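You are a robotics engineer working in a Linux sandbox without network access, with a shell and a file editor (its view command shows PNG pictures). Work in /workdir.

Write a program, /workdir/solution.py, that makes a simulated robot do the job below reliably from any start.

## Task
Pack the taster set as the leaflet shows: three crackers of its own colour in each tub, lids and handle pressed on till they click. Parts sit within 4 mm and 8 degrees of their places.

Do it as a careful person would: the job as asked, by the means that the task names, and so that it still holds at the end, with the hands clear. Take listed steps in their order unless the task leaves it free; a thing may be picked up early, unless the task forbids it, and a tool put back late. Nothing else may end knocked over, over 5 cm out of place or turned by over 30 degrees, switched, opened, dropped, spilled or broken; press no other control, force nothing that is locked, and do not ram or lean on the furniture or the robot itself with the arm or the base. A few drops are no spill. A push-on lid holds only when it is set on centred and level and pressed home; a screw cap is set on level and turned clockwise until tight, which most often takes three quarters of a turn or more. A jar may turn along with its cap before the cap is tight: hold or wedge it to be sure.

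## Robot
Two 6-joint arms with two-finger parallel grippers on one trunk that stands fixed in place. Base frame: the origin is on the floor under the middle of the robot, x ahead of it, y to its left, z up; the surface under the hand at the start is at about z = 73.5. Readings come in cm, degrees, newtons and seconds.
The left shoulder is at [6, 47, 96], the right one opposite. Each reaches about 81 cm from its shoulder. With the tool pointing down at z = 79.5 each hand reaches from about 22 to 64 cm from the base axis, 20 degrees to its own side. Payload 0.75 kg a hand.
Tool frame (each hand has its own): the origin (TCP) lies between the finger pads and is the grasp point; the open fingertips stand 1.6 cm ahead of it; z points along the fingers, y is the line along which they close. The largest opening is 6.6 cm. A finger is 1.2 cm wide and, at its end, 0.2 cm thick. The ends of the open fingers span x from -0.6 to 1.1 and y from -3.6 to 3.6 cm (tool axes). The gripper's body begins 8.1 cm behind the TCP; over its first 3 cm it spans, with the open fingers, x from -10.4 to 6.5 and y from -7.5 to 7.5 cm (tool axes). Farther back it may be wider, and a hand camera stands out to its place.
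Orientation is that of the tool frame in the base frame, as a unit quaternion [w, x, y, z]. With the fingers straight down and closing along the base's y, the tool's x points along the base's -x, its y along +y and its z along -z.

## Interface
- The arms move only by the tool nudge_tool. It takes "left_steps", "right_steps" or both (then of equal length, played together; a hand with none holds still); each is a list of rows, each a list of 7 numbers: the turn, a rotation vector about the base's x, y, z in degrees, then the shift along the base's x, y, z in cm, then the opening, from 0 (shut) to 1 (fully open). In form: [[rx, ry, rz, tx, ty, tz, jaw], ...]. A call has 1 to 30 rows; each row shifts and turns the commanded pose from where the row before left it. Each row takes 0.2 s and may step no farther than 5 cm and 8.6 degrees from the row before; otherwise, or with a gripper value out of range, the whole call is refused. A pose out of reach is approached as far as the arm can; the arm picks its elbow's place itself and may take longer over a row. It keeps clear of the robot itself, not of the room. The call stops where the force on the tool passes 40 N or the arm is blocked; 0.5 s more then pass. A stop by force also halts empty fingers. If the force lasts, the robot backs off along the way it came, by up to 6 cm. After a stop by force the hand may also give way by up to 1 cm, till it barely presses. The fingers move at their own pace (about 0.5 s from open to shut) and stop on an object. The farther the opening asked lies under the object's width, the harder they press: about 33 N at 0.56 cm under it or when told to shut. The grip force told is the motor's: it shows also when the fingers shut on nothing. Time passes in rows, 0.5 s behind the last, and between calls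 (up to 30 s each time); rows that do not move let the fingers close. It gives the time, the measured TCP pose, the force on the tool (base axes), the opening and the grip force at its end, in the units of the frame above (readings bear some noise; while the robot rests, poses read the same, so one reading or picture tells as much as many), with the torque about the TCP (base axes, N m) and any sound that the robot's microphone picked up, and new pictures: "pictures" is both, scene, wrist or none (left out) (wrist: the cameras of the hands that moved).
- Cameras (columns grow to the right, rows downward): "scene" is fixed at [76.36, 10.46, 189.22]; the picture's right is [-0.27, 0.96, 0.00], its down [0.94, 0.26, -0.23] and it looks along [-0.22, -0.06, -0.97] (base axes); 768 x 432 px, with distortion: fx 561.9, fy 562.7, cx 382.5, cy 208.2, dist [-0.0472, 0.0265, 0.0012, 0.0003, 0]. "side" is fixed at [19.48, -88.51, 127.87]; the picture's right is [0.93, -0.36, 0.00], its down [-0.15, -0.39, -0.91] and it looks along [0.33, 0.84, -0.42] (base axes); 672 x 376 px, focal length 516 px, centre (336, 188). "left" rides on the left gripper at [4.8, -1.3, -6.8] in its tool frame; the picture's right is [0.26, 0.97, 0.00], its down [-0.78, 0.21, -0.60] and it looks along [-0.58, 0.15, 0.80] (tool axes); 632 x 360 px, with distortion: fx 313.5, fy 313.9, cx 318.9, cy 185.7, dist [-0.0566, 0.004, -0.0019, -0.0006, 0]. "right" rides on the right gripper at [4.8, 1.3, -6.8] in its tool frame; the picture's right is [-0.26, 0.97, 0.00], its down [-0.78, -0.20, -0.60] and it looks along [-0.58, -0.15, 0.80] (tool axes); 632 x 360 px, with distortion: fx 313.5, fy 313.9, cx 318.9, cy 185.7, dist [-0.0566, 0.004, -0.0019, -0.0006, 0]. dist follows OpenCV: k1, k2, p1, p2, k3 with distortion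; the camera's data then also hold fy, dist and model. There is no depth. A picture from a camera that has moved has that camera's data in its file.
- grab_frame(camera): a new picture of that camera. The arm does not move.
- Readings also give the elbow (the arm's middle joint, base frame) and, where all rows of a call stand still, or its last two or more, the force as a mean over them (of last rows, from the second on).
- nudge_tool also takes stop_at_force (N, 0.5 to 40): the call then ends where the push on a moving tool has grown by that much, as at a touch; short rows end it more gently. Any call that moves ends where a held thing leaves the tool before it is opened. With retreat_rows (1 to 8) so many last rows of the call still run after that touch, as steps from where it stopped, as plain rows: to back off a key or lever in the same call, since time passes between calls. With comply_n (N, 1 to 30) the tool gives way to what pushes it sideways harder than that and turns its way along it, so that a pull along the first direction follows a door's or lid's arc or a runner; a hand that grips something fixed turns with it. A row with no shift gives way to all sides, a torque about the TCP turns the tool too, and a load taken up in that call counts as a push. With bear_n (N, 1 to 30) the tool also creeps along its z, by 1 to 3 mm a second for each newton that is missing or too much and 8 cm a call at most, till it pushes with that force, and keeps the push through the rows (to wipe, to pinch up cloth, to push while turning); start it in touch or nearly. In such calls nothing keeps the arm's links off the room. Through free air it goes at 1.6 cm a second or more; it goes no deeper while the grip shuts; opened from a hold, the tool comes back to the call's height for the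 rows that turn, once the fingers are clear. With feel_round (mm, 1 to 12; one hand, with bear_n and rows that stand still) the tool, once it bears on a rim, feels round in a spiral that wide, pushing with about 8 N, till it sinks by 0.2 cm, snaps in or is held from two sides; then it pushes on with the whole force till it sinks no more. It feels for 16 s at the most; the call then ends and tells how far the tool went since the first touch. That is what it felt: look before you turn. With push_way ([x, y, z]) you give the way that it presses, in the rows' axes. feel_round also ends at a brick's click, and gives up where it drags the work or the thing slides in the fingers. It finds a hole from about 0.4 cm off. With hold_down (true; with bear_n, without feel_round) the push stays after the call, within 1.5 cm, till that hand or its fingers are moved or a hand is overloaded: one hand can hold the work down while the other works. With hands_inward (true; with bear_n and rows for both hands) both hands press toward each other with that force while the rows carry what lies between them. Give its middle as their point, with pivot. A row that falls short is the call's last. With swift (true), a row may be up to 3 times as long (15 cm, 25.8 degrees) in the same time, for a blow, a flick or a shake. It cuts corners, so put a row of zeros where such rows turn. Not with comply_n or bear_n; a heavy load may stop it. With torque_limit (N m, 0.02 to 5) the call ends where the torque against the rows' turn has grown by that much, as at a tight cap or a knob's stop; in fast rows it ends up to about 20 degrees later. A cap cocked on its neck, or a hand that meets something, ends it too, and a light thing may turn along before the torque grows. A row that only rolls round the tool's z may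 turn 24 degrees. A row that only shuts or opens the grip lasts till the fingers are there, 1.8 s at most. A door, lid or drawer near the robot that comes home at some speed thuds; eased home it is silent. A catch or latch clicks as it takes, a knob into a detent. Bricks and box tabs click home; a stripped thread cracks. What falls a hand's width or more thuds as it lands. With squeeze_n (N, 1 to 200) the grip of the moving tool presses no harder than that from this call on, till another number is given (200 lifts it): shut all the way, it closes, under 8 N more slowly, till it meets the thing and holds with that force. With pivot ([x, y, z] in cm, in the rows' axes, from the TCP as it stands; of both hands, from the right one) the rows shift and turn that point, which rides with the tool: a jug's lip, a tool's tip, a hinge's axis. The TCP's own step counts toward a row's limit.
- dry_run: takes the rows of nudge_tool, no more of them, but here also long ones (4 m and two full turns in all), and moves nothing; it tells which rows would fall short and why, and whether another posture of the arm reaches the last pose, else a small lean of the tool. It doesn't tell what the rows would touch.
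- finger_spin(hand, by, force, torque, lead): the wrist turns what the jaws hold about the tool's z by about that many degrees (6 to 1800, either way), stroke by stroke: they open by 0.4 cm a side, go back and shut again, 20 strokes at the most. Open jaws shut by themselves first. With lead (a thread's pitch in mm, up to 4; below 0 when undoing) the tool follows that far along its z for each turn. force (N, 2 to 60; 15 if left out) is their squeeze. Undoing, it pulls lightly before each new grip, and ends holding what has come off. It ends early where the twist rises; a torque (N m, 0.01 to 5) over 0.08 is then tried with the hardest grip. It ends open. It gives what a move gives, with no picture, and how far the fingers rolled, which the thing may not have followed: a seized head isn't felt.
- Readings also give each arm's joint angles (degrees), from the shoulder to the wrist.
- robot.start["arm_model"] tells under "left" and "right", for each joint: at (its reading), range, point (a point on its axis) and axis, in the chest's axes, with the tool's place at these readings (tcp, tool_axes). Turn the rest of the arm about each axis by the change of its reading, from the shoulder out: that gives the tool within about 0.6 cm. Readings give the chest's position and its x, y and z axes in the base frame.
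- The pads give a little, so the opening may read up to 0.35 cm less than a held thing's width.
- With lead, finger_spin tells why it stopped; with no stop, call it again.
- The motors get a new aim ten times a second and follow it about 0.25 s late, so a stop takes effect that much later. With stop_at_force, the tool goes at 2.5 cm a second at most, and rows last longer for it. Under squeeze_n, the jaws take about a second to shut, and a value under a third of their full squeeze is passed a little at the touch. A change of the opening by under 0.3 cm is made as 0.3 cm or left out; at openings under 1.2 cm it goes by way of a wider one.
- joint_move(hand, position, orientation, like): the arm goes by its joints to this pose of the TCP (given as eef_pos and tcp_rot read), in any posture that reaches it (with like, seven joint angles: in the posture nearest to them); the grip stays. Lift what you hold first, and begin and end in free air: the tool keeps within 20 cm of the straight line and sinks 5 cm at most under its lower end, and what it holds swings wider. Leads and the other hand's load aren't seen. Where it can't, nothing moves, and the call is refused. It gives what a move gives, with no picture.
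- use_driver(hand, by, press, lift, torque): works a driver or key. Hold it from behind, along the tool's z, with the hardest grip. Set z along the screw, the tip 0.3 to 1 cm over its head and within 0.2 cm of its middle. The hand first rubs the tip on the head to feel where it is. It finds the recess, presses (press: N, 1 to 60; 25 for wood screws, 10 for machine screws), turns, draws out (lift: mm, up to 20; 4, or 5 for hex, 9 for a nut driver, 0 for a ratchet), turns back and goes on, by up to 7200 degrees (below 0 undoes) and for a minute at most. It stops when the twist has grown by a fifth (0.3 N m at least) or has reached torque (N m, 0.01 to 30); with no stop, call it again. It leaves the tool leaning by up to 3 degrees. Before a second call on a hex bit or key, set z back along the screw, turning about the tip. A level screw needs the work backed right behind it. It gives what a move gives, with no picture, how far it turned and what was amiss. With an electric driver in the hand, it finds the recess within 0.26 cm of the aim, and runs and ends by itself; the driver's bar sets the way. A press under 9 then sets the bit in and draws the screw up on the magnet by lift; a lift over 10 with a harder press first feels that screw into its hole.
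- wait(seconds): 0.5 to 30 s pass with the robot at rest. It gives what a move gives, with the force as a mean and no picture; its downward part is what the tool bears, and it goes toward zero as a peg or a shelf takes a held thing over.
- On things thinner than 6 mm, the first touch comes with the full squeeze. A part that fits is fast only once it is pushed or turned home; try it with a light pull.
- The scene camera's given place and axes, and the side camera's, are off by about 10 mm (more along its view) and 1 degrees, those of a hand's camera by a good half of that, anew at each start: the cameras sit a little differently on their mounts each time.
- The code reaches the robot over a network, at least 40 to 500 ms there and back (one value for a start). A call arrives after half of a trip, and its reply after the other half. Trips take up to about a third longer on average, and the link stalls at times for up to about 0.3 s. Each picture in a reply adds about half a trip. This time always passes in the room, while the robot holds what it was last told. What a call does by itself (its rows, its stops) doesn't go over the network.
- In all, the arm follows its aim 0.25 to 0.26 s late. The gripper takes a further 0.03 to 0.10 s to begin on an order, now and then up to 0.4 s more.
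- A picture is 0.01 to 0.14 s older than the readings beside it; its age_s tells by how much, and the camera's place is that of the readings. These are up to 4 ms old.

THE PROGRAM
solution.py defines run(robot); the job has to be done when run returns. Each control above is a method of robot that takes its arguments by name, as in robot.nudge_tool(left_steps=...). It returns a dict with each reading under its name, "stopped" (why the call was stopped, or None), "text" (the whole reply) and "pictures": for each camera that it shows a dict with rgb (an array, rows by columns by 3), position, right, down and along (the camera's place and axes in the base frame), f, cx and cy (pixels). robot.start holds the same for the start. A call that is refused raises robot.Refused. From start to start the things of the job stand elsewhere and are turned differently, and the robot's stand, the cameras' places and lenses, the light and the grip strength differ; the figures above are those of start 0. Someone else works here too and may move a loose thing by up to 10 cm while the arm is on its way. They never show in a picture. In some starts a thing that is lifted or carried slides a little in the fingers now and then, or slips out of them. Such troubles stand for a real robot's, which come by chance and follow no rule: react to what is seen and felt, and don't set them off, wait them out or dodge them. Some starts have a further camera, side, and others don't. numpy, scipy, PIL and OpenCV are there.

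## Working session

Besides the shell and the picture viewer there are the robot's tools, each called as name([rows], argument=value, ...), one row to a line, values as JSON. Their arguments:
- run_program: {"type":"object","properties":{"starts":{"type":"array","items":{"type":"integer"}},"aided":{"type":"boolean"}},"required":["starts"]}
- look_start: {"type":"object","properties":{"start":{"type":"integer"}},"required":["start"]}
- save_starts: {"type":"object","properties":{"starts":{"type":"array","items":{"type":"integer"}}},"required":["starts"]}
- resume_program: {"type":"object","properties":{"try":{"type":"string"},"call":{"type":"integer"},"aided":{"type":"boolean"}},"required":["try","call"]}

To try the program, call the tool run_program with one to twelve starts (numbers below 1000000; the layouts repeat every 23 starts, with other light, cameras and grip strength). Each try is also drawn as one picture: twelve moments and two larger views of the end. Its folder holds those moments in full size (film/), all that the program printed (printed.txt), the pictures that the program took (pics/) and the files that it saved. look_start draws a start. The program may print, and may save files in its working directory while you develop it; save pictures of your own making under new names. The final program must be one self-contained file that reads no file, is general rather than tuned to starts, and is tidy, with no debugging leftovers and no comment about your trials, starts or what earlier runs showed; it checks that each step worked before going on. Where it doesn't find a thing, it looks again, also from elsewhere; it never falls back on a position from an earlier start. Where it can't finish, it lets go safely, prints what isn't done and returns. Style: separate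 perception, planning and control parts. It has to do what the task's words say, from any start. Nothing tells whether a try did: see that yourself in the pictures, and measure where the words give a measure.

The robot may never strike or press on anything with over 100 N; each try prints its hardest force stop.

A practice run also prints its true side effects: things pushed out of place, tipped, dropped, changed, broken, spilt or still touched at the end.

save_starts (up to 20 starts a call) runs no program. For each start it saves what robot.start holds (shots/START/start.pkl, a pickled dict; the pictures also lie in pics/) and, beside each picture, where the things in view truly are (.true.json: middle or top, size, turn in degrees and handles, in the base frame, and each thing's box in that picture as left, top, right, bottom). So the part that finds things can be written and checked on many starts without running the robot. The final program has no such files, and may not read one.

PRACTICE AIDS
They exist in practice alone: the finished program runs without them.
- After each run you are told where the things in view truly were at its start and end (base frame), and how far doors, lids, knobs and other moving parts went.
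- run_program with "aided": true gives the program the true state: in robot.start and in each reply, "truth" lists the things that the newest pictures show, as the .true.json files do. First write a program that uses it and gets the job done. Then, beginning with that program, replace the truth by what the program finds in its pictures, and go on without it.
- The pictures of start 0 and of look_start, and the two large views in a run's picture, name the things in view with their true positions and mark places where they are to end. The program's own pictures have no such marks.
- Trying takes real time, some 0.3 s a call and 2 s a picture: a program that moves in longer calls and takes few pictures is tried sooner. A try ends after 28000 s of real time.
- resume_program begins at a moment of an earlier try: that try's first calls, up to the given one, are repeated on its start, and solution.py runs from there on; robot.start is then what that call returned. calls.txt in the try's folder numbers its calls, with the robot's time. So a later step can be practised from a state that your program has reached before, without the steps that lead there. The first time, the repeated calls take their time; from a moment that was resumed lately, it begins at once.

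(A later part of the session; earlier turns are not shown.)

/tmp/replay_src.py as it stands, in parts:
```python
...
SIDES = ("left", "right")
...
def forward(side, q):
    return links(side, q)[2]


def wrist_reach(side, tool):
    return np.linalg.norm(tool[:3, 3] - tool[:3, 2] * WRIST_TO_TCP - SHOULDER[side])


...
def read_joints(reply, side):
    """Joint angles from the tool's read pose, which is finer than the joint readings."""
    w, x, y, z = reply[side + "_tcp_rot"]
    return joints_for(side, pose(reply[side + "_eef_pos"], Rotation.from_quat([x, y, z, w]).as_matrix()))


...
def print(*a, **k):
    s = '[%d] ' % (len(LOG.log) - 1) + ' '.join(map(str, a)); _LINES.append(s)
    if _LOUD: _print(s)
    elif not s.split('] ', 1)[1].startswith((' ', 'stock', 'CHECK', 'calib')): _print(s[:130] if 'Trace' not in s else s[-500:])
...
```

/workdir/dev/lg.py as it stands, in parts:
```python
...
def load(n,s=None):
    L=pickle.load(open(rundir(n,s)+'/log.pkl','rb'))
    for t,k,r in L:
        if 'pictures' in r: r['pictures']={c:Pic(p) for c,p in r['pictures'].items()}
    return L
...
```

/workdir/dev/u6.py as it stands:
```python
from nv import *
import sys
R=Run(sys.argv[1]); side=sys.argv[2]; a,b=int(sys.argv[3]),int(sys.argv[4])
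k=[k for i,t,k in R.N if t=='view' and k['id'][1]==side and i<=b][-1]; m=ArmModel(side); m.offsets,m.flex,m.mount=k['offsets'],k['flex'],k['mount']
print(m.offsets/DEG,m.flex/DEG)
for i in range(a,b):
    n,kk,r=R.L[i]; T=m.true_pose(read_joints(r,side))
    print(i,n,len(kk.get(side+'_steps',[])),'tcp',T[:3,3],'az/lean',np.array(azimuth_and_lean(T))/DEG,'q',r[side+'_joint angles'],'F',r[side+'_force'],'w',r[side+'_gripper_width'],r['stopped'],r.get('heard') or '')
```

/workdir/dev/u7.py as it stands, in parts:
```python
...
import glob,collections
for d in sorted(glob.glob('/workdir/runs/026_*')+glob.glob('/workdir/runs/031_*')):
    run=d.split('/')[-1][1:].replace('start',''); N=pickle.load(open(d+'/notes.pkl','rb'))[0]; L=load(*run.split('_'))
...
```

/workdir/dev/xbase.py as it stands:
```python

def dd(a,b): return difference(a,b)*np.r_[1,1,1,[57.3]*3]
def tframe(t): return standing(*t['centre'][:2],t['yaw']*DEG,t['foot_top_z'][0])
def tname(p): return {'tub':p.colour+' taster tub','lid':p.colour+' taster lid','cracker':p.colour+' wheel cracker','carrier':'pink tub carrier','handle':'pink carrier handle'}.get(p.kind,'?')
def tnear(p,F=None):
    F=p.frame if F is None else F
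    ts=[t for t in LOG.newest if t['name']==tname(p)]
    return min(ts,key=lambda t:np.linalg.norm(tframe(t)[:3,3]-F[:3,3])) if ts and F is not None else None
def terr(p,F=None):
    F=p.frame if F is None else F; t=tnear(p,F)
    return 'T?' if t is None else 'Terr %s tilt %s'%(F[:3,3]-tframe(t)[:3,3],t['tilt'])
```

```bash
cd /workdir/dev && tail -40 ../runs/031_start20011/dbg.txt | cut -c1-220; python u6.py 31_20011 left 346 366 2>&1 | cut -c1-220; python u6.py 31_20011 right 346 366 2>&1 | cut -c1-220
```

```text
[336]      press [ 0.04 -0.06  0.11] [2.3, 7.2, -2.8] 
[336]   let go red lid [28.53 -4.57 80.74] F [2.3, 7.2, -2.8] w 5.69
[338]   on tub red lid [-0.01 -0.15  0.11  0.09 -0.09  0.  ] True (54 0.75) Terr [ 0.08 -0.06  0.02] tilt 0
[347]      press [0.04 0.21 0.12] [3.5, 7.4, 16.7] 
[347]      press [0.03 0.19 0.11] [4.7, 8.9, 20.1] 
[347]      press [-0.01  0.16  0.1 ] [1.1, 2.0, 23.0] 
[347]      press [-0.01  0.11  0.01] [-1.1, -5.5, 29.5] snap
[347]      press [-0.01  0.09  0.06] [5.9, 13.1, 1.3] 
[348]   IN [('rtu', [-0.0, -0.1, 4.3], 0), ('rcr', [0.5, 0.2, 1.9], 180), ('rcr', [-0.7, -0.8, 3.8], 85), ('rcr', [0.5, 0.5, 4.1], 90), ('rli', [-0.0, -0.1, 7.7], 0)]
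[348] CHECKPOINT pink handle
[348]   plan left cost 0.6 lean 40 az 6>-9
[351]   handle True [ 0.18 -0.13 -0.13 -0.    0.   -0.76] (263 0.78) T?
[351]   plan left cost 0.6 lean 40 az 5>-9
[360] Packing the pink handle: the left hand does not get to its place.
[378]   carrier [-0.07 -0.19 -0.02 -0.54 -0.18 -0.29] (153 0.96) Terr [ 0.23 -0.09 -0.02] tilt 0
[378] stock  stand (array([66. ,  1.2]), 96)
[378]   IN []
[378] CHECKPOINT pink handle
[378]   plan left cost 0.6 lean 40 az 6>-9
[381]   handle False [ 2.61  0.04 -0.08 -0.    0.    2.44] (148 0.43) T?
[381] Packing the pink handle: the handle is not in its stand.
[399]   carrier [-0.13 -0.15 -0.02 -0.41 -0.29  0.1 ] (153 0.98) Terr [ 0.17 -0.05 -0.02] tilt 0
[399] stock  stand (array([66. ,  1.2]), 96)
[399]   IN []
[399] CHECKPOINT pink handle
[399]   plan left cost 0.6 lean 40 az 6>-9
[402]   handle False [ 2.33  0.43 -0.1  -0.    0.    1.88] (150 0.43) T?
[402] Packing the pink handle: the handle is not in its stand.
[420]   carrier [-0.14 -0.19 -0.07 -0.47 -0.02 -0.03] (154 0.97) Terr [ 0.16 -0.09 -0.07] tilt 0
[420] stock  stand (array([66. ,  1.2]), 96)
[420]   IN []
[420] CHECKPOINT pink handle
[420]   plan left cost 0.6 lean 40 az 6>-9
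[423]   handle False [ 2.29  0.42 -0.06 -0.    0.    2.03] (146 0.42) T?
[423] Packing the pink handle: the handle is not in its stand.
[441]   carrier [-0.11 -0.17 -0.06 -0.49 -0.05  0.04] (153 0.97) Terr [ 0.19 -0.07 -0.06] tilt 0
[441] stock  stand (array([66. ,  1.2]), 96)
[441]   IN []
[443] Not done. Not packed: pink handle.
[443] real s 937 cpu 45
[-0.02 -0.02  0.12  0.12 -0.66  2.16] [ 0.    0.01 -0.06 -0.32  0.12 -0.  ]
346 nudge_tool 0 tcp [ 27.38  36.13 102.65] az/lean [-26.43  -0.43] q [27.1, -21.9, 0.0, 118.6, -0.1, 84.6, 2.8] F [1.0, -0.8, 0.1] w 6.6 None snap
347 nudge_tool 0 tcp [ 27.38  36.13 102.65] az/lean [-26.43  -0.43] q [27.1, -21.9, 0.0, 118.6, -0.1, 84.6, 2.8] F [0.3, -1.2, 0.8] w 6.6 None 
348 nudge_tool 0 tcp [ 27.38  36.13 102.65] az/lean [-26.43  -0.43] q [27.1, -21.9, 0.0, 118.6, -0.1, 84.6, 2.8] F [1.2, -1.1, -0.5] w 6.6 None 
349 nudge_tool 0 tcp [ 27.38  36.13 102.66] az/lean [-26.43  -0.43] q [27.1, -21.9, 0.0, 118.6, -0.1, 84.6, 2.8] F [0.8, -0.4, -0.7] w 6.6 None 
350 nudge_tool 15 tcp [48.83  7.1  95.86] az/lean [-27.22  24.78] q [45.5, 31.7, 0.0, 66.8, -8.6, 58.9, 23.5] F [-10.5, 11.6, -2.7] w 6.6 None 
351 nudge_tool 6 tcp [53.06 15.89 89.33] az/lean [-31.55  29.21] q [33.8, 28.4, 0.0, 86.8, -1.8, 36.3, 5.7] F [13.1, -8.9, -2.8] w 6.6 None 
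352 nudge_tool 5 tcp [60.37 15.44 81.42] az/lean [-24.58  39.75] q [31.5, 44.1, 0.0, 79.5, -14.3, 18.0, 21.3] F [-10.2, 6.6, 3.8] w 4.55 None 
353 nudge_tool 6 tcp [64.99 12.98 79.39] az/lean [-24.82  39.86] q [31.2, 56.3, 0.0, 59.3, -9.6, 25.7, 15.8] F [-13.5, 7.9, 5.3] w 4.5 None 
354 nudge_tool 5 tcp [65.37 13.01 80.01] az/lean [-25.03  40.78] q [30.9, 56.0, 0.0, 59.0, -9.4, 25.4, 15.3] F [1.6, -1.5, 5.2] w 4.5 None 
355 nudge_tool 5 tcp [64.91 13.36 79.05] az/lean [-24.79  39.38] q [30.9, 56.3, 0.0, 59.7, -9.2, 25.8, 15.3] F [-9.7, 6.1, 4.8] w 4.5 None 
356 nudge_tool 5 tcp [65.34 13.22 79.73] az/lean [-24.63  40.01] q [30.7, 56.2, 0.0, 58.8, -8.8, 26.1, 14.9] F [-3.4, 2.6, 4.4] w 4.5 None 
357 nudge_tool 5 tcp [64.98 13.56 79.28] az/lean [-24.47  39.86] q [30.8, 55.8, 0.0, 60.5, -9.9, 25.0, 16.1] F [-1.6, 0.6, 4.7] w 4.5 None 
358 nudge_tool 5 tcp [65.29 12.93 79.74] az/lean [-24.42  40.38] q [31.1, 56.3, 0.0, 58.7, -10.0, 25.7, 16.4] F [-0.7, 0.9, 3.4] w 4.5 None 
359 nudge_tool 5 tcp [64.54 13.16 78.56] az/lean [-24.21  39.02] q [31.4, 56.5, 0.0, 60.2, -11.2, 25.6, 17.8] F [-11.0, 6.7, 3.8] w 4.5 None 
360 nudge_tool 6 tcp [65.38 12.89 79.99] az/lean [-25.2   40.57] q [30.9, 56.2, 0.0, 58.5, -7.8, 25.7, 14.0] F [-13.5, 7.2, 3.4] w 4.5 None 
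361 nudge_tool 3 tcp [65.49 13.01 83.02] az/lean [-25.13  40.76] q [30.7, 53.2, 0.0, 58.4, -7.1, 28.6, 13.0] F [12.3, -7.7, -7.8] w 4.5 None 
362 nudge_tool 21 tcp [ 27.9   35.99 102.52] az/lean [-26.68   0.07] q [26.8, -21.2, 0.0, 118.3, 0.0, 83.7, 2.2] F [6.1, -3.5, 1.1] w 6.6 None 
363 joint_move 0 tcp [ 27.74  36.07 102.55] az/lean [-26.68  -0.65] q [26.8, -21.1, 0.0, 118.1, 0.0, 84.5, 2.3] F [-7.0, 3.3, -5.0] w 6.6 None 
364 nudge_tool 8 tcp [28.49 21.87 96.62] az/lean [-58.62  19.53] q [45.5, -12.4, 0.0, 124.3, 5.9, 50.0, -14.0] F [0.1, 1.1, 3.7] w 6.6 None 
365 nudge_tool 7 tcp [41.64 19.01 97.97] az/lean [-33.87  19.31] q [38.9, 7.5, 0.0, 98.3, -2.1, 55.7, 8.2] F [-7.6, 7.1, -2.4] w 6.6 None 
[-1.15 -0.8  -0.07  2.84  0.46  1.04] [0.   0.03 0.03 0.35 0.2  0.  ]
346 nudge_tool 2 tcp [28.65 -4.08 83.48] az/lean [62.    0.67] q [63.3, 34.8, 0.0, 83.5, -2.8, 61.1, -0.9] F [-1.1, -5.5, 29.5] w 0.0 None snap
347 nudge_tool 2 tcp [28.64 -4.1  83.53] az/lean [62.25  0.83] q [63.3, 34.6, 0.0, 83.9, -2.8, 60.8, -1.1] F [5.9, 13.1, 1.3] w 0.0 None 
348 nudge_tool 2 tcp [28.45 -4.34 87.08] az/lean [62.36 -0.5 ] q [63.3, 31.8, 0.0, 81.3, -2.7, 67.4, -1.3] F [0.5, 0.0, -8.2] w 0.0 None 
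349 nudge_tool 14 tcp [ 28.14 -35.96 102.99] az/lean [27.03 -0.25] q [27.3, -19.9, 0.0, 116.7, -2.5, 83.7, -2.0] F [7.6, 4.1, 2.2] w 6.6 None 
350 nudge_tool 0 tcp [ 28.06 -36.03 102.97] az/lean [27.03 -0.36] q [27.3, -20.0, 0.0, 116.9, -2.5, 83.7, -2.0] F [7.2, 4.4, 2.3] w 6.6 None 
351 nudge_tool 0 tcp [ 28.03 -36.05 102.95] az/lean [27.02 -0.39] q [27.3, -20.1, 0.0, 117.0, -2.5, 83.7, -2.0] F [6.9, 4.2, 1.8] w 6.6 None 
352 nudge_tool 0 tcp [ 28.   -36.09 102.92] az/lean [27.02 -0.39] q [27.3, -20.1, 0.0, 117.0, -2.5, 83.8, -2.0] F [5.7, 3.6, 1.5] w 6.6 None 
353 nudge_tool 0 tcp [ 27.99 -36.1  102.91] az/lean [27.02 -0.38] q [27.2, -20.1, 0.0, 117.1, -2.5, 83.8, -2.0] F [6.4, 3.6, 0.9] w 6.6 None 
354 nudge_tool 0 tcp [ 27.98 -36.11 102.91] az/lean [27.02 -0.38] q [27.2, -20.2, 0.0, 117.1, -2.5, 83.8, -2.0] F [5.1, 2.7, 1.0] w 6.6 None 
355 nudge_tool 0 tcp [ 27.96 -36.12 102.91] az/lean [27.02 -0.38] q [27.2, -20.2, 0.0, 117.1, -2.5, 83.8, -2.0] F [4.1, 3.2, -0.4] w 6.6 None 
356 nudge_tool 0 tcp [ 27.95 -36.13 102.91] az/lean [27.02 -0.38] q [27.2, -20.2, 0.0, 117.1, -2.5, 83.8, -2.0] F [3.8, 3.0, 0.1] w 6.6 None 
357 nudge_tool 0 tcp [ 27.95 -36.14 102.91] az/lean [27.02 -0.38] q [27.2, -20.2, 0.0, 117.1, -2.5, 83.8, -2.0] F [4.6, 3.1, 0.8] w 6.6 None 
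358 nudge_tool 0 tcp [ 27.95 -36.17 102.91] az/lean [27.02 -0.38] q [27.2, -20.3, 0.0, 117.2, -2.5, 83.8, -2.0] F [3.4, 1.9, 0.2] w 6.6 None 
359 nudge_tool 0 tcp [ 27.94 -36.18 102.91] az/lean [27.02 -0.38] q [27.2, -20.3, 0.0, 117.2, -2.5, 83.8, -2.0] F [2.6, 2.1, 0.2] w 6.6 None 
360 nudge_tool 0 tcp [ 27.94 -36.18 102.92] az/lean [27.02 -0.38] q [27.2, -20.3, 0.0, 117.2, -2.5, 83.8, -2.0] F [2.6, 2.1, 0.0] w 6.6 None 
361 nudge_tool 0 tcp [ 27.93 -36.18 102.92] az/lean [26.91 -0.35] q [27.2, -20.3, 0.0, 117.2, -2.5, 83.8, -2.0] F [2.4, 2.0, 1.0] w 6.6 None 
362 nudge_tool 0 tcp [ 27.93 -36.19 102.93] az/lean [26.91 -0.35] q [27.2, -20.3, 0.0, 117.2, -2.5, 83.8, -2.0] F [2.8, 2.0, -1.2] w 6.6 None 
363 joint_move 0 tcp [ 27.92 -36.19 102.93] az/lean [26.92 -0.35] q [27.2, -20.4, 0.0, 117.2, -2.5, 83.8, -2.0] F [2.6, 1.6, -0.6] w 6.6 None 
364 nudge_tool 0 tcp [ 27.92 -36.2  102.94] az/lean [26.92 -0.35] q [27.2, -20.4, 0.0, 117.2, -2.5, 83.8, -2.0] F [2.1, 1.4, 0.1] w 6.6 None 
365 nudge_tool 0 tcp [ 27.92 -36.2  102.94] az/lean [26.92 -0.35] q [27.2, -20.4, 0.0, 117.2, -2.5, 83.8, -2.0] F [1.7, 0.4, -0.6] w 6.6 None 
```

```bash
cd /workdir/dev && sed -n 1,40p ../runs/031_start11661/dbg.txt | cut -c1-200; python u6.py 31_11661 left 24 36 2>&1 | cut -c1-220;  python u6.py 31_11661 right 24 36 2>&1 | cut -c1-220; cat rp.py nv.py
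```

```text
[4]   carrier [-0.74  1.07 -0.05 -0.17  0.16 -2.45] (343 0.98) Terr [-0.14 -0.53 -0.05] tilt 0
[5]   carrier [-0.09 -0.05 -0.17 -0.15  0.44 -0.07] (332 0.98) Terr [-0.13 -0.49 -0.17] tilt 0
[6]   carrier [-0.11  0.08 -0.    0.32 -0.03 -0.12] (335 0.98) Terr [-0.11  0.08 -0.  ] tilt 0
[7]   carrier [ 0.02  0.01 -0.02  0.06 -0.    0.04] (282 0.98) Terr [-0.07 -0.04 -0.02] tilt 0
[8]   carrier [0.05 0.01 0.12 0.13 0.09 0.21] (315 0.98) Terr [-0.03 -0.04  0.12] tilt 0
[8] calibrated left [-0.   -0.3   0.66  0.38 -0.08 -0.8 ] [ 0.   -0.02  0.01 -0.24  0.    0.  ] res [0.3 1.1 0.7 0.5 0.6]
[14]   carrier [ 0.11 -0.66 -0.76 -1.27  0.87  0.13] (325 0.98) Terr [-0.04 -0.69 -0.76] tilt 0
[15]   carrier [-0.09  0.12  0.12  0.14 -0.03  0.04] (340 0.97) Terr [0.07 0.48 0.12] tilt 0
[16]   carrier [ 0.02 -0.03 -0.04 -0.12  0.03  0.  ] (321 0.97) Terr [ 0.24  0.4  -0.04] tilt 0
[17]   carrier [-0.    0.06  0.01  0.06 -0.2   0.09] (339 0.99) Terr [0.23 0.51 0.01] tilt 0
[18]   carrier [-0.04 -0.05  0.01 -0.28 -0.   -0.29] (271 0.99) Terr [0.25 0.48 0.01] tilt 0
[18] calibrated right [ 0.43  0.13 -0.51 -0.05 -1.28  0.1 ] [ 0.    0.01 -0.01  0.    0.05 -0.  ] res [0.3 1.1 0.8 0.6 0.6 0.6 0.6 0.5 0.8 0.6]
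[24] stock green tub ([62.7, -13.4], 0.8); orange tub ([53.4, -31.2], 0.8); red tub ([38.6, -17.5], 0.7); green cracker ([50.8, 43.3], 0.6); orange cracker ([52.7, 32.1], 0.6); red cracker ([57.1, 38.
[24] CHECKPOINT red tub
[24]   plan left cost 5.5 lean 25 az 4>31
[24]   plan left cost 5.5 lean 25 az 4>31
[26]   carrier [ 0.02  0.08  0.09 -0.05 -0.36  0.06] (123 0.50) Terr [0.34 0.65 0.09] tilt 0
[29]   carrier [ 0.03  0.02  0.08  0.09 -1.19  0.03] (72 0.41) Terr [0.37 0.67 0.08] tilt 0
[36]   grip 5.71 23.3 at [ 0.01  0.01  0.03  0.06  0.09 -0.3 ]
[37] !! stopped in row 5 (left hand): the force on the tool passed its limit at 40 N (the readings are from after the stop); the commanded pose is now the measured one None
[37] Packing the red tub: stopped in row 5 (left hand): the force on the tool passed its limit at 40 N (the readings are from after the stop).
[44]   let go pink carrier [50.79  6.17 73.48] F [-11.0, 11.4, 8.8] w 5.71
[63]   carrier [-0.06  0.06 -0.12 -0.02 -0.03 -2.16] (342 0.98) Terr [ 0.24  0.46 -0.12] tilt 0
[63]   seated green tub [ 0.39 -0.03  0.01 -0.    0.22 -0.  ] False (20 0.11) Terr [-11.09  12.7    0.71] tilt 0
[63]   seated green tub [ 0.22  0.06  0.   -0.03  0.07  0.  ] False (17 0.13) Terr [-11.26  12.79   0.7 ] tilt 0
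[63]   seated orange tub [ 0.78 -0.19  0.01  0.09  0.36  0.  ] False (16 0.09) Terr [-1.08 37.47  0.71] tilt 0
[63]   seated orange tub [-0.04 -0.01 -0.   -0.09  0.03 -0.  ] False (23 0.13) Terr [-1.9  37.65  0.7 ] tilt 0
[63]   seated red tub [ 0.64 -0.01  0.01 -0.05  0.34 -0.  ] False (12 0.10) Terr [13.4  31.18  0.71] tilt 0
[63]   seated red tub [-0.31  0.21 -0.   -0.11 -0.02 -0.  ] False (30 0.17) Terr [12.45 31.4   0.7 ] tilt 0
[63] stock green tub ([62.8, -13.3], 0.9); orange tub ([53.4, -31.2], 0.8); red tub ([38.6, -17.5], 0.7); green cracker ([50.8, 43.4], 0.6); orange cracker ([52.8, 32.1], 0.6); red cracker ([49.9, 48.
[63]   IN []
[63] CHECKPOINT orange tub
[63]   plan left cost 1.0 lean 15 az -8>12
[63]   plan left cost 1.0 lean 15 az -8>12
[65]   carrier [ 0.07  0.06  0.07 -0.06 -0.02 -0.02] (217 0.84) Terr [0.31 0.52 0.07] tilt 0
[67]   carrier [-0.03  0.02  0.13 -0.12  0.04 -0.27] (93 0.45) Terr [0.28 0.54 0.13] tilt 0
[71]   grip 5.73 23.1 at [-0.04  0.12 -0.2   0.16  0.08  0.18]
[74]   let go pink carrier [29.08  3.12 73.5 ] F [-1.7, 4.5, 8.9] w 5.74
[76]   carrier [-0.03  0.09  0.02 -0.08  0.13  0.22] (358 0.96) Terr [0.2  0.15 0.02] tilt 0
[77]   carrier [ 0.03 -0.    0.   -0.29  0.22 -0.07] (364 0.94) Terr [0.23 0.15 0.  ] tilt 0
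[ 0.65 -0.28  0.6   0.39 -0.06 -0.73] [ 0.   -0.02  0.01 -0.24  0.03  0.  ]
24 nudge_tool 0 tcp [ 28.01  36.43 102.81] az/lean [-26.07  -0.44] q [26.4, -20.7, 0.0, 116.8, 0.2, 84.2, -1.1] F [2.6, -1.9, 0.3] w 6.59 None 
25 nudge_tool 0 tcp [ 27.99  36.43 102.83] az/lean [-26.07  -0.44] q [26.4, -20.8, 0.0, 116.8, 0.2, 84.2, -1.1] F [2.2, -1.0, -0.2] w 6.59 None 
26 nudge_tool 18 tcp [56.38  8.83 80.91] az/lean [-33.12  25.03] q [38.5, 51.3, 0.0, 60.7, -2.8, 43.0, 5.8] F [-13.8, 12.4, 2.2] w 6.59 None 
27 nudge_tool 5 tcp [59.5   6.53 79.11] az/lean [-33.31  25.54] q [38.3, 63.3, 0.0, 40.7, -1.9, 50.6, 4.6] F [2.0, -2.7, 4.3] w 6.59 None 
28 nudge_tool 5 tcp [59.36  6.9  78.54] az/lean [-33.49  24.79] q [38.0, 63.3, 0.0, 41.6, -1.7, 50.3, 4.1] F [3.5, -3.3, 2.6] w 6.59 None 
29 nudge_tool 1 tcp [59.31  6.97 78.4 ] az/lean [-33.49  24.79] q [38.0, 63.3, 0.0, 41.8, -1.7, 50.2, 4.1] F [3.9, -3.3, 2.5] w 6.59 None 
30 nudge_tool 5 tcp [59.44  6.93 78.44] az/lean [-33.49  24.89] q [38.0, 63.4, 0.0, 41.5, -1.6, 50.2, 4.0] F [-5.7, 4.4, 4.1] w 6.59 None 
31 nudge_tool 5 tcp [59.87  6.75 79.14] az/lean [-33.29  25.19] q [37.9, 64.3, 0.0, 38.6, -1.5, 52.1, 4.0] F [-2.4, 2.7, 3.8] w 6.59 None 
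32 nudge_tool 5 tcp [59.52  7.03 78.79] az/lean [-33.39  25.04] q [37.9, 63.1, 0.0, 41.6, -1.6, 50.4, 4.0] F [-2.0, 1.3, 3.2] w 6.59 None 
33 nudge_tool 5 tcp [59.74  6.87 78.93] az/lean [-33.17  25.16] q [37.9, 63.8, 0.0, 39.9, -1.7, 51.2, 4.2] F [-9.0, 8.2, 2.6] w 6.59 None 
34 nudge_tool 4 tcp [59.57  6.82 76.41] az/lean [-33.49  24.9 ] q [38.0, 66.3, 0.0, 39.7, -1.8, 49.2, 4.3] F [-15.8, 12.3, 6.3] w 6.59 None 
35 nudge_tool 1 tcp [59.66  6.76 76.3 ] az/lean [-33.    24.98] q [38.1, 66.7, 0.0, 39.2, -2.2, 49.2, 4.9] F [-3.7, 3.1, 4.0] w 5.71 None 
[ 0.43  0.13 -0.51 -0.05 -1.28  0.1 ] [ 0.    0.01 -0.01  0.    0.05 -0.  ]
24 nudge_tool 6 tcp [ 28.88 -24.64  97.51] az/lean [25.79 -4.19] q [43.2, -2.5, 0.0, 109.9, 1.3, 78.3, 17.4] F [-6.3, -6.6, -4.3] w 6.59 None 
25 nudge_tool 5 tcp [ 28.21 -36.04 102.94] az/lean [26.57 -0.23] q [25.9, -20.7, 0.0, 117.3, 0.0, 85.3, -0.3] F [7.3, 4.2, 2.6] w 6.59 None 
26 nudge_tool 0 tcp [ 28.08 -36.13 102.99] az/lean [26.57 -0.26] q [25.9, -21.0, 0.0, 117.5, -0.1, 85.5, -0.3] F [7.0, 4.2, 2.8] w 6.59 None 
27 nudge_tool 0 tcp [ 28.06 -36.15 102.97] az/lean [26.57 -0.26] q [25.9, -21.1, 0.0, 117.6, -0.1, 85.5, -0.3] F [5.0, 3.1, 2.6] w 6.59 None 
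28 nudge_tool 0 tcp [ 28.05 -36.16 102.96] az/lean [26.57 -0.26] q [25.9, -21.1, 0.0, 117.6, -0.1, 85.5, -0.3] F [6.1, 3.0, 2.1] w 6.59 None 
29 nudge_tool 0 tcp [ 28.04 -36.16 102.95] az/lean [26.57 -0.26] q [25.9, -21.1, 0.0, 117.6, -0.1, 85.5, -0.3] F [5.8, 3.3, 2.3] w 6.59 None 
30 nudge_tool 0 tcp [ 28.   -36.17 102.95] az/lean [26.57 -0.37] q [25.9, -21.1, 0.0, 117.7, -0.1, 85.4, -0.3] F [6.3, 3.0, 1.5] w 6.59 None 
31 nudge_tool 0 tcp [ 27.99 -36.18 102.95] az/lean [26.57 -0.37] q [25.9, -21.2, 0.0, 117.7, -0.1, 85.4, -0.3] F [5.1, 2.0, 1.7] w 6.59 None 
32 nudge_tool 0 tcp [ 27.98 -36.18 102.94] az/lean [26.57 -0.37] q [25.9, -21.2, 0.0, 117.7, -0.1, 85.4, -0.3] F [5.1, 2.9, 2.4] w 6.59 None 
33 nudge_tool 0 tcp [ 27.97 -36.19 102.94] az/lean [26.57 -0.37] q [25.9, -21.2, 0.0, 117.8, -0.1, 85.4, -0.3] F [4.3, 2.8, 1.0] w 6.59 None 
34 nudge_tool 0 tcp [ 27.97 -36.19 102.93] az/lean [26.57 -0.37] q [25.9, -21.2, 0.0, 117.8, -0.1, 85.4, -0.3] F [3.9, 1.5, 1.1] w 6.59 None 
35 nudge_tool 0 tcp [ 27.96 -36.19 102.93] az/lean [26.57 -0.37] q [25.9, -21.2, 0.0, 117.8, -0.1, 85.4, -0.3] F [3.8, 0.7, 0.1] w 6.59 None 
"""rp.py RUN[_START] [FROM]: replays the current code on a run's logged replies"""
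import sys,subprocess,os; sys.path.insert(0,'/workdir/dev')
from lg import *
class End(BaseException): pass
class Fake:
    class Refused(Exception): pass
    def __init__(s,L,i): s.L=L; s.i=i; s.start=s.conv(L[i][2])
    def conv(s,r):
        r=dict(r); r['pictures']={c:dict(p,rgb=p['rgb']) for c,p in r.get('pictures',{}).items()}; return r
    def __getattr__(s,name):
        def f(**k):
            s.i+=1
            if s.i>=len(s.L): raise End('log ended')
            n,kk,r=s.L[s.i]
            if n!=name or set(k)!=set(kk): raise End(f'diverged at {s.i}: {name} {list(k)} vs {n} {list(kk)}')
            if 'refused' in r: raise s.Refused(r['refused'])
            return s.conv(r)
        return f
def build(run,fr=0,x='job'):
    s=''.join(open(f).read() for f in sorted(glob.glob('/workdir/src/*.py')))+open('/workdir/dev/xbase.py').read()+open(f'/workdir/dev/{x}.py').read()
    st=''
    if fr:
        N=pickle.load(open(rundir(*run.split('_'))+'/notes.pkl','rb'))[0]; c={i:k['data'] for i,t,k in N if t=='checkpoint'}
        fr=max(i for i in c if i<=fr); st=c[fr]
    s+=f'\n_STATE={st!r}\n_FROM={fr}\n'+open('/workdir/dev/harness.py').read()
    open('/tmp/replay_src.py','w').write(s); g={'__name__':'sol'}; exec(compile(s,'/tmp/replay_src.py','exec'),g); return g,fr
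def replay(g,run,fr):
    L=load(*run.split('_')); g['LOG']=g['_Log'](Fake(L,fr))
    try: g['_run'](g['LOG'])
    except End as e: print(e)
if __name__=='__main__':
    g,fr=build(sys.argv[1],int(sys.argv[2]) if len(sys.argv)>2 else 0); replay(g,sys.argv[1],fr)
"""views of a run with the calibration that they had"""
from pf import *
class Run:
    def __init__(s,run):
        run=str(run); s.name=run; s.L=load(*run.split('_')); s.N=pickle.load(open(rundir(*run.split('_'))+'/notes.pkl','rb'))[0]
        s.cal={k['id']:k for i,t,k in s.N if t=='view'}
    def notes(s,tag): return [k for i,t,k in s.N if t==tag]
    def view(s,id):
        if isinstance(id,int): id=[k for k in s.cal if k[0]==id][0]
        k=s.cal[id]; m=ArmModel(id[1]); m.offsets,m.flex,m.mount=k['offsets'],k['flex'],k['mount']; return WristView(s.L[id[0]][2],m)
    def truth(s,id): return s.L[id[0]][2].get('truth') or []
def tframe(t): return standing(*t['centre'][:2],t['yaw']*DEG,t['foot_top_z'][0])
def tname(kind,c): return {'tub':c+' taster tub','lid':c+' taster lid','cracker':c+' wheel cracker','carrier':'pink tub carrier','handle':'pink carrier handle'}[kind]
def draw(v,items,S=1.5):
    im=np.clip(v.rgb[...,::-1],0,255).astype(np.uint8).copy(); im[v.hidden>0]=(im[v.hidden>0]*.6+[60,0,0]).astype(np.uint8); im=cv2.resize(im,None,fx=S,fy=S,interpolation=cv2.INTER_CUBIC)
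    for F,outline in items:
        for e in outline(apply(inverse(F),v.eye)):
            if len(e.points):
                for p in v.project(apply(F,e.points)):
                    if abs(p).max()<3000: cv2.circle(im,tuple(np.round(((p+.5)*S-.5)*4).astype(int)),5,(255,255,0),-1,cv2.LINE_AA,2)
    return im
```

```bash
cd /workdir/dev && python u6.py 31_11661 left 36 46 2>&1 | cut -c1-220; cat > u8.py <<'E'
# largest force readings against wrist reach, while moving
from nv import *
import glob
rows=[]
for d in sorted(glob.glob('/workdir/runs/026_*')+glob.glob('/workdir/runs/031_*')):
    run=d.split('/')[-1][1:].replace('start',''); L=load(*run.split('_'))
    for i,(n,kk,r) in enumerate(L):
        for s in SIDES:
            if s+'_steps' in kk and 'refused' not in r:
                T=forward(s,read_joints(r,s)); rows.append((wrist_reach(s,T),np.linalg.norm(r[s+'_force'][:2])))
rows=np.array(rows)
for a in (50,54,56,57,57.5,58,58.5,59,59.5):
    m=(rows[:,0]>=a)&(rows[:,0]<a+(4 if a==50 else 2 if a==54 else 1 if a==56 else .5))
    if m.any(): print(a,m.sum(),np.percentile(rows[m,1],[50,90,100]))
E
python u8.py
```

```text
[ 0.65 -0.28  0.6   0.39 -0.06 -0.73] [ 0.   -0.02  0.01 -0.24  0.03  0.  ]
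36 nudge_tool 2 tcp [59.67  6.76 76.3 ] az/lean [-33.    24.98] q [38.1, 66.7, 0.0, 39.2, -2.1, 49.2, 4.9] F [-4.0, 3.5, 3.7] w 5.71 None 
37 nudge_tool 20 tcp [59.06  7.19 80.34] az/lean [-33.04  21.39] q [38.1, 64.0, 0.0, 35.6, -1.7, 59.0, 4.3] F [5.5, -4.0, 0.9] w 5.71 stopped in row 5 (left hand): the force on the tool passed its limit at 40 N (the read
38 nudge_tool 6 tcp [59.46  7.11 86.04] az/lean [-32.45  22.55] q [38.0, 61.4, 0.0, 30.3, -2.0, 65.9, 4.7] F [2.8, -3.4, -9.4] w 5.71 None 
39 nudge_tool 4 tcp [51.16  5.86 82.83] az/lean [-30.12  25.97] q [45.0, 45.0, 0.0, 69.4, -9.0, 40.6, 19.2] F [14.4, -15.0, -7.4] w 5.71 None 
40 nudge_tool 4 tcp [51.18  6.02 80.3 ] az/lean [-30.23  26.5 ] q [45.0, 47.0, 0.0, 71.0, -10.4, 36.7, 20.6] F [-0.2, 0.0, 2.6] w 5.71 None 
41 nudge_tool 5 tcp [51.06  6.09 78.1 ] az/lean [-30.07  26.21] q [45.0, 49.2, 0.0, 71.3, -10.9, 34.5, 21.4] F [-6.8, 6.2, 2.5] w 5.71 None 
42 nudge_tool 5 tcp [51.13  5.64 77.65] az/lean [-30.31  25.57] q [45.0, 50.5, 0.0, 69.4, -9.2, 35.5, 19.9] F [-5.9, 4.2, 3.5] w 5.71 None 
43 nudge_tool 5 tcp [50.63  6.28 76.93] az/lean [-30.57  24.53] q [45.0, 50.4, 0.0, 70.9, -9.9, 35.3, 20.2] F [-4.6, 4.0, 2.7] w 5.71 None 
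44 nudge_tool 4 tcp [50.69  6.22 76.28] az/lean [-30.57  24.42] q [45.0, 51.3, 0.0, 70.6, -9.9, 34.6, 20.1] F [-11.0, 11.4, 8.8] w 5.71 None 
45 nudge_tool 1 tcp [50.64  6.19 76.3 ] az/lean [-30.52  24.38] q [45.0, 51.3, 0.0, 70.5, -9.7, 34.8, 20.1] F [-0.5, -0.1, -1.0] w 6.59 None 
50 2255 [ 2.91 15.05 21.71]
54 1526 [ 3.73 16.67 24.38]
56 326 [ 9.28 18.29 23.56]
57 88 [11.24 20.33 22.43]
57.5 35 [12.33 21.86 23.49]
58 37 [ 5.88 19.91 24.11]
58.5 45 [ 4.72 14.49 21.38]
59 2 [8.07 9.09 9.35]
59.5 2 [13.62 20.98 22.83]
```

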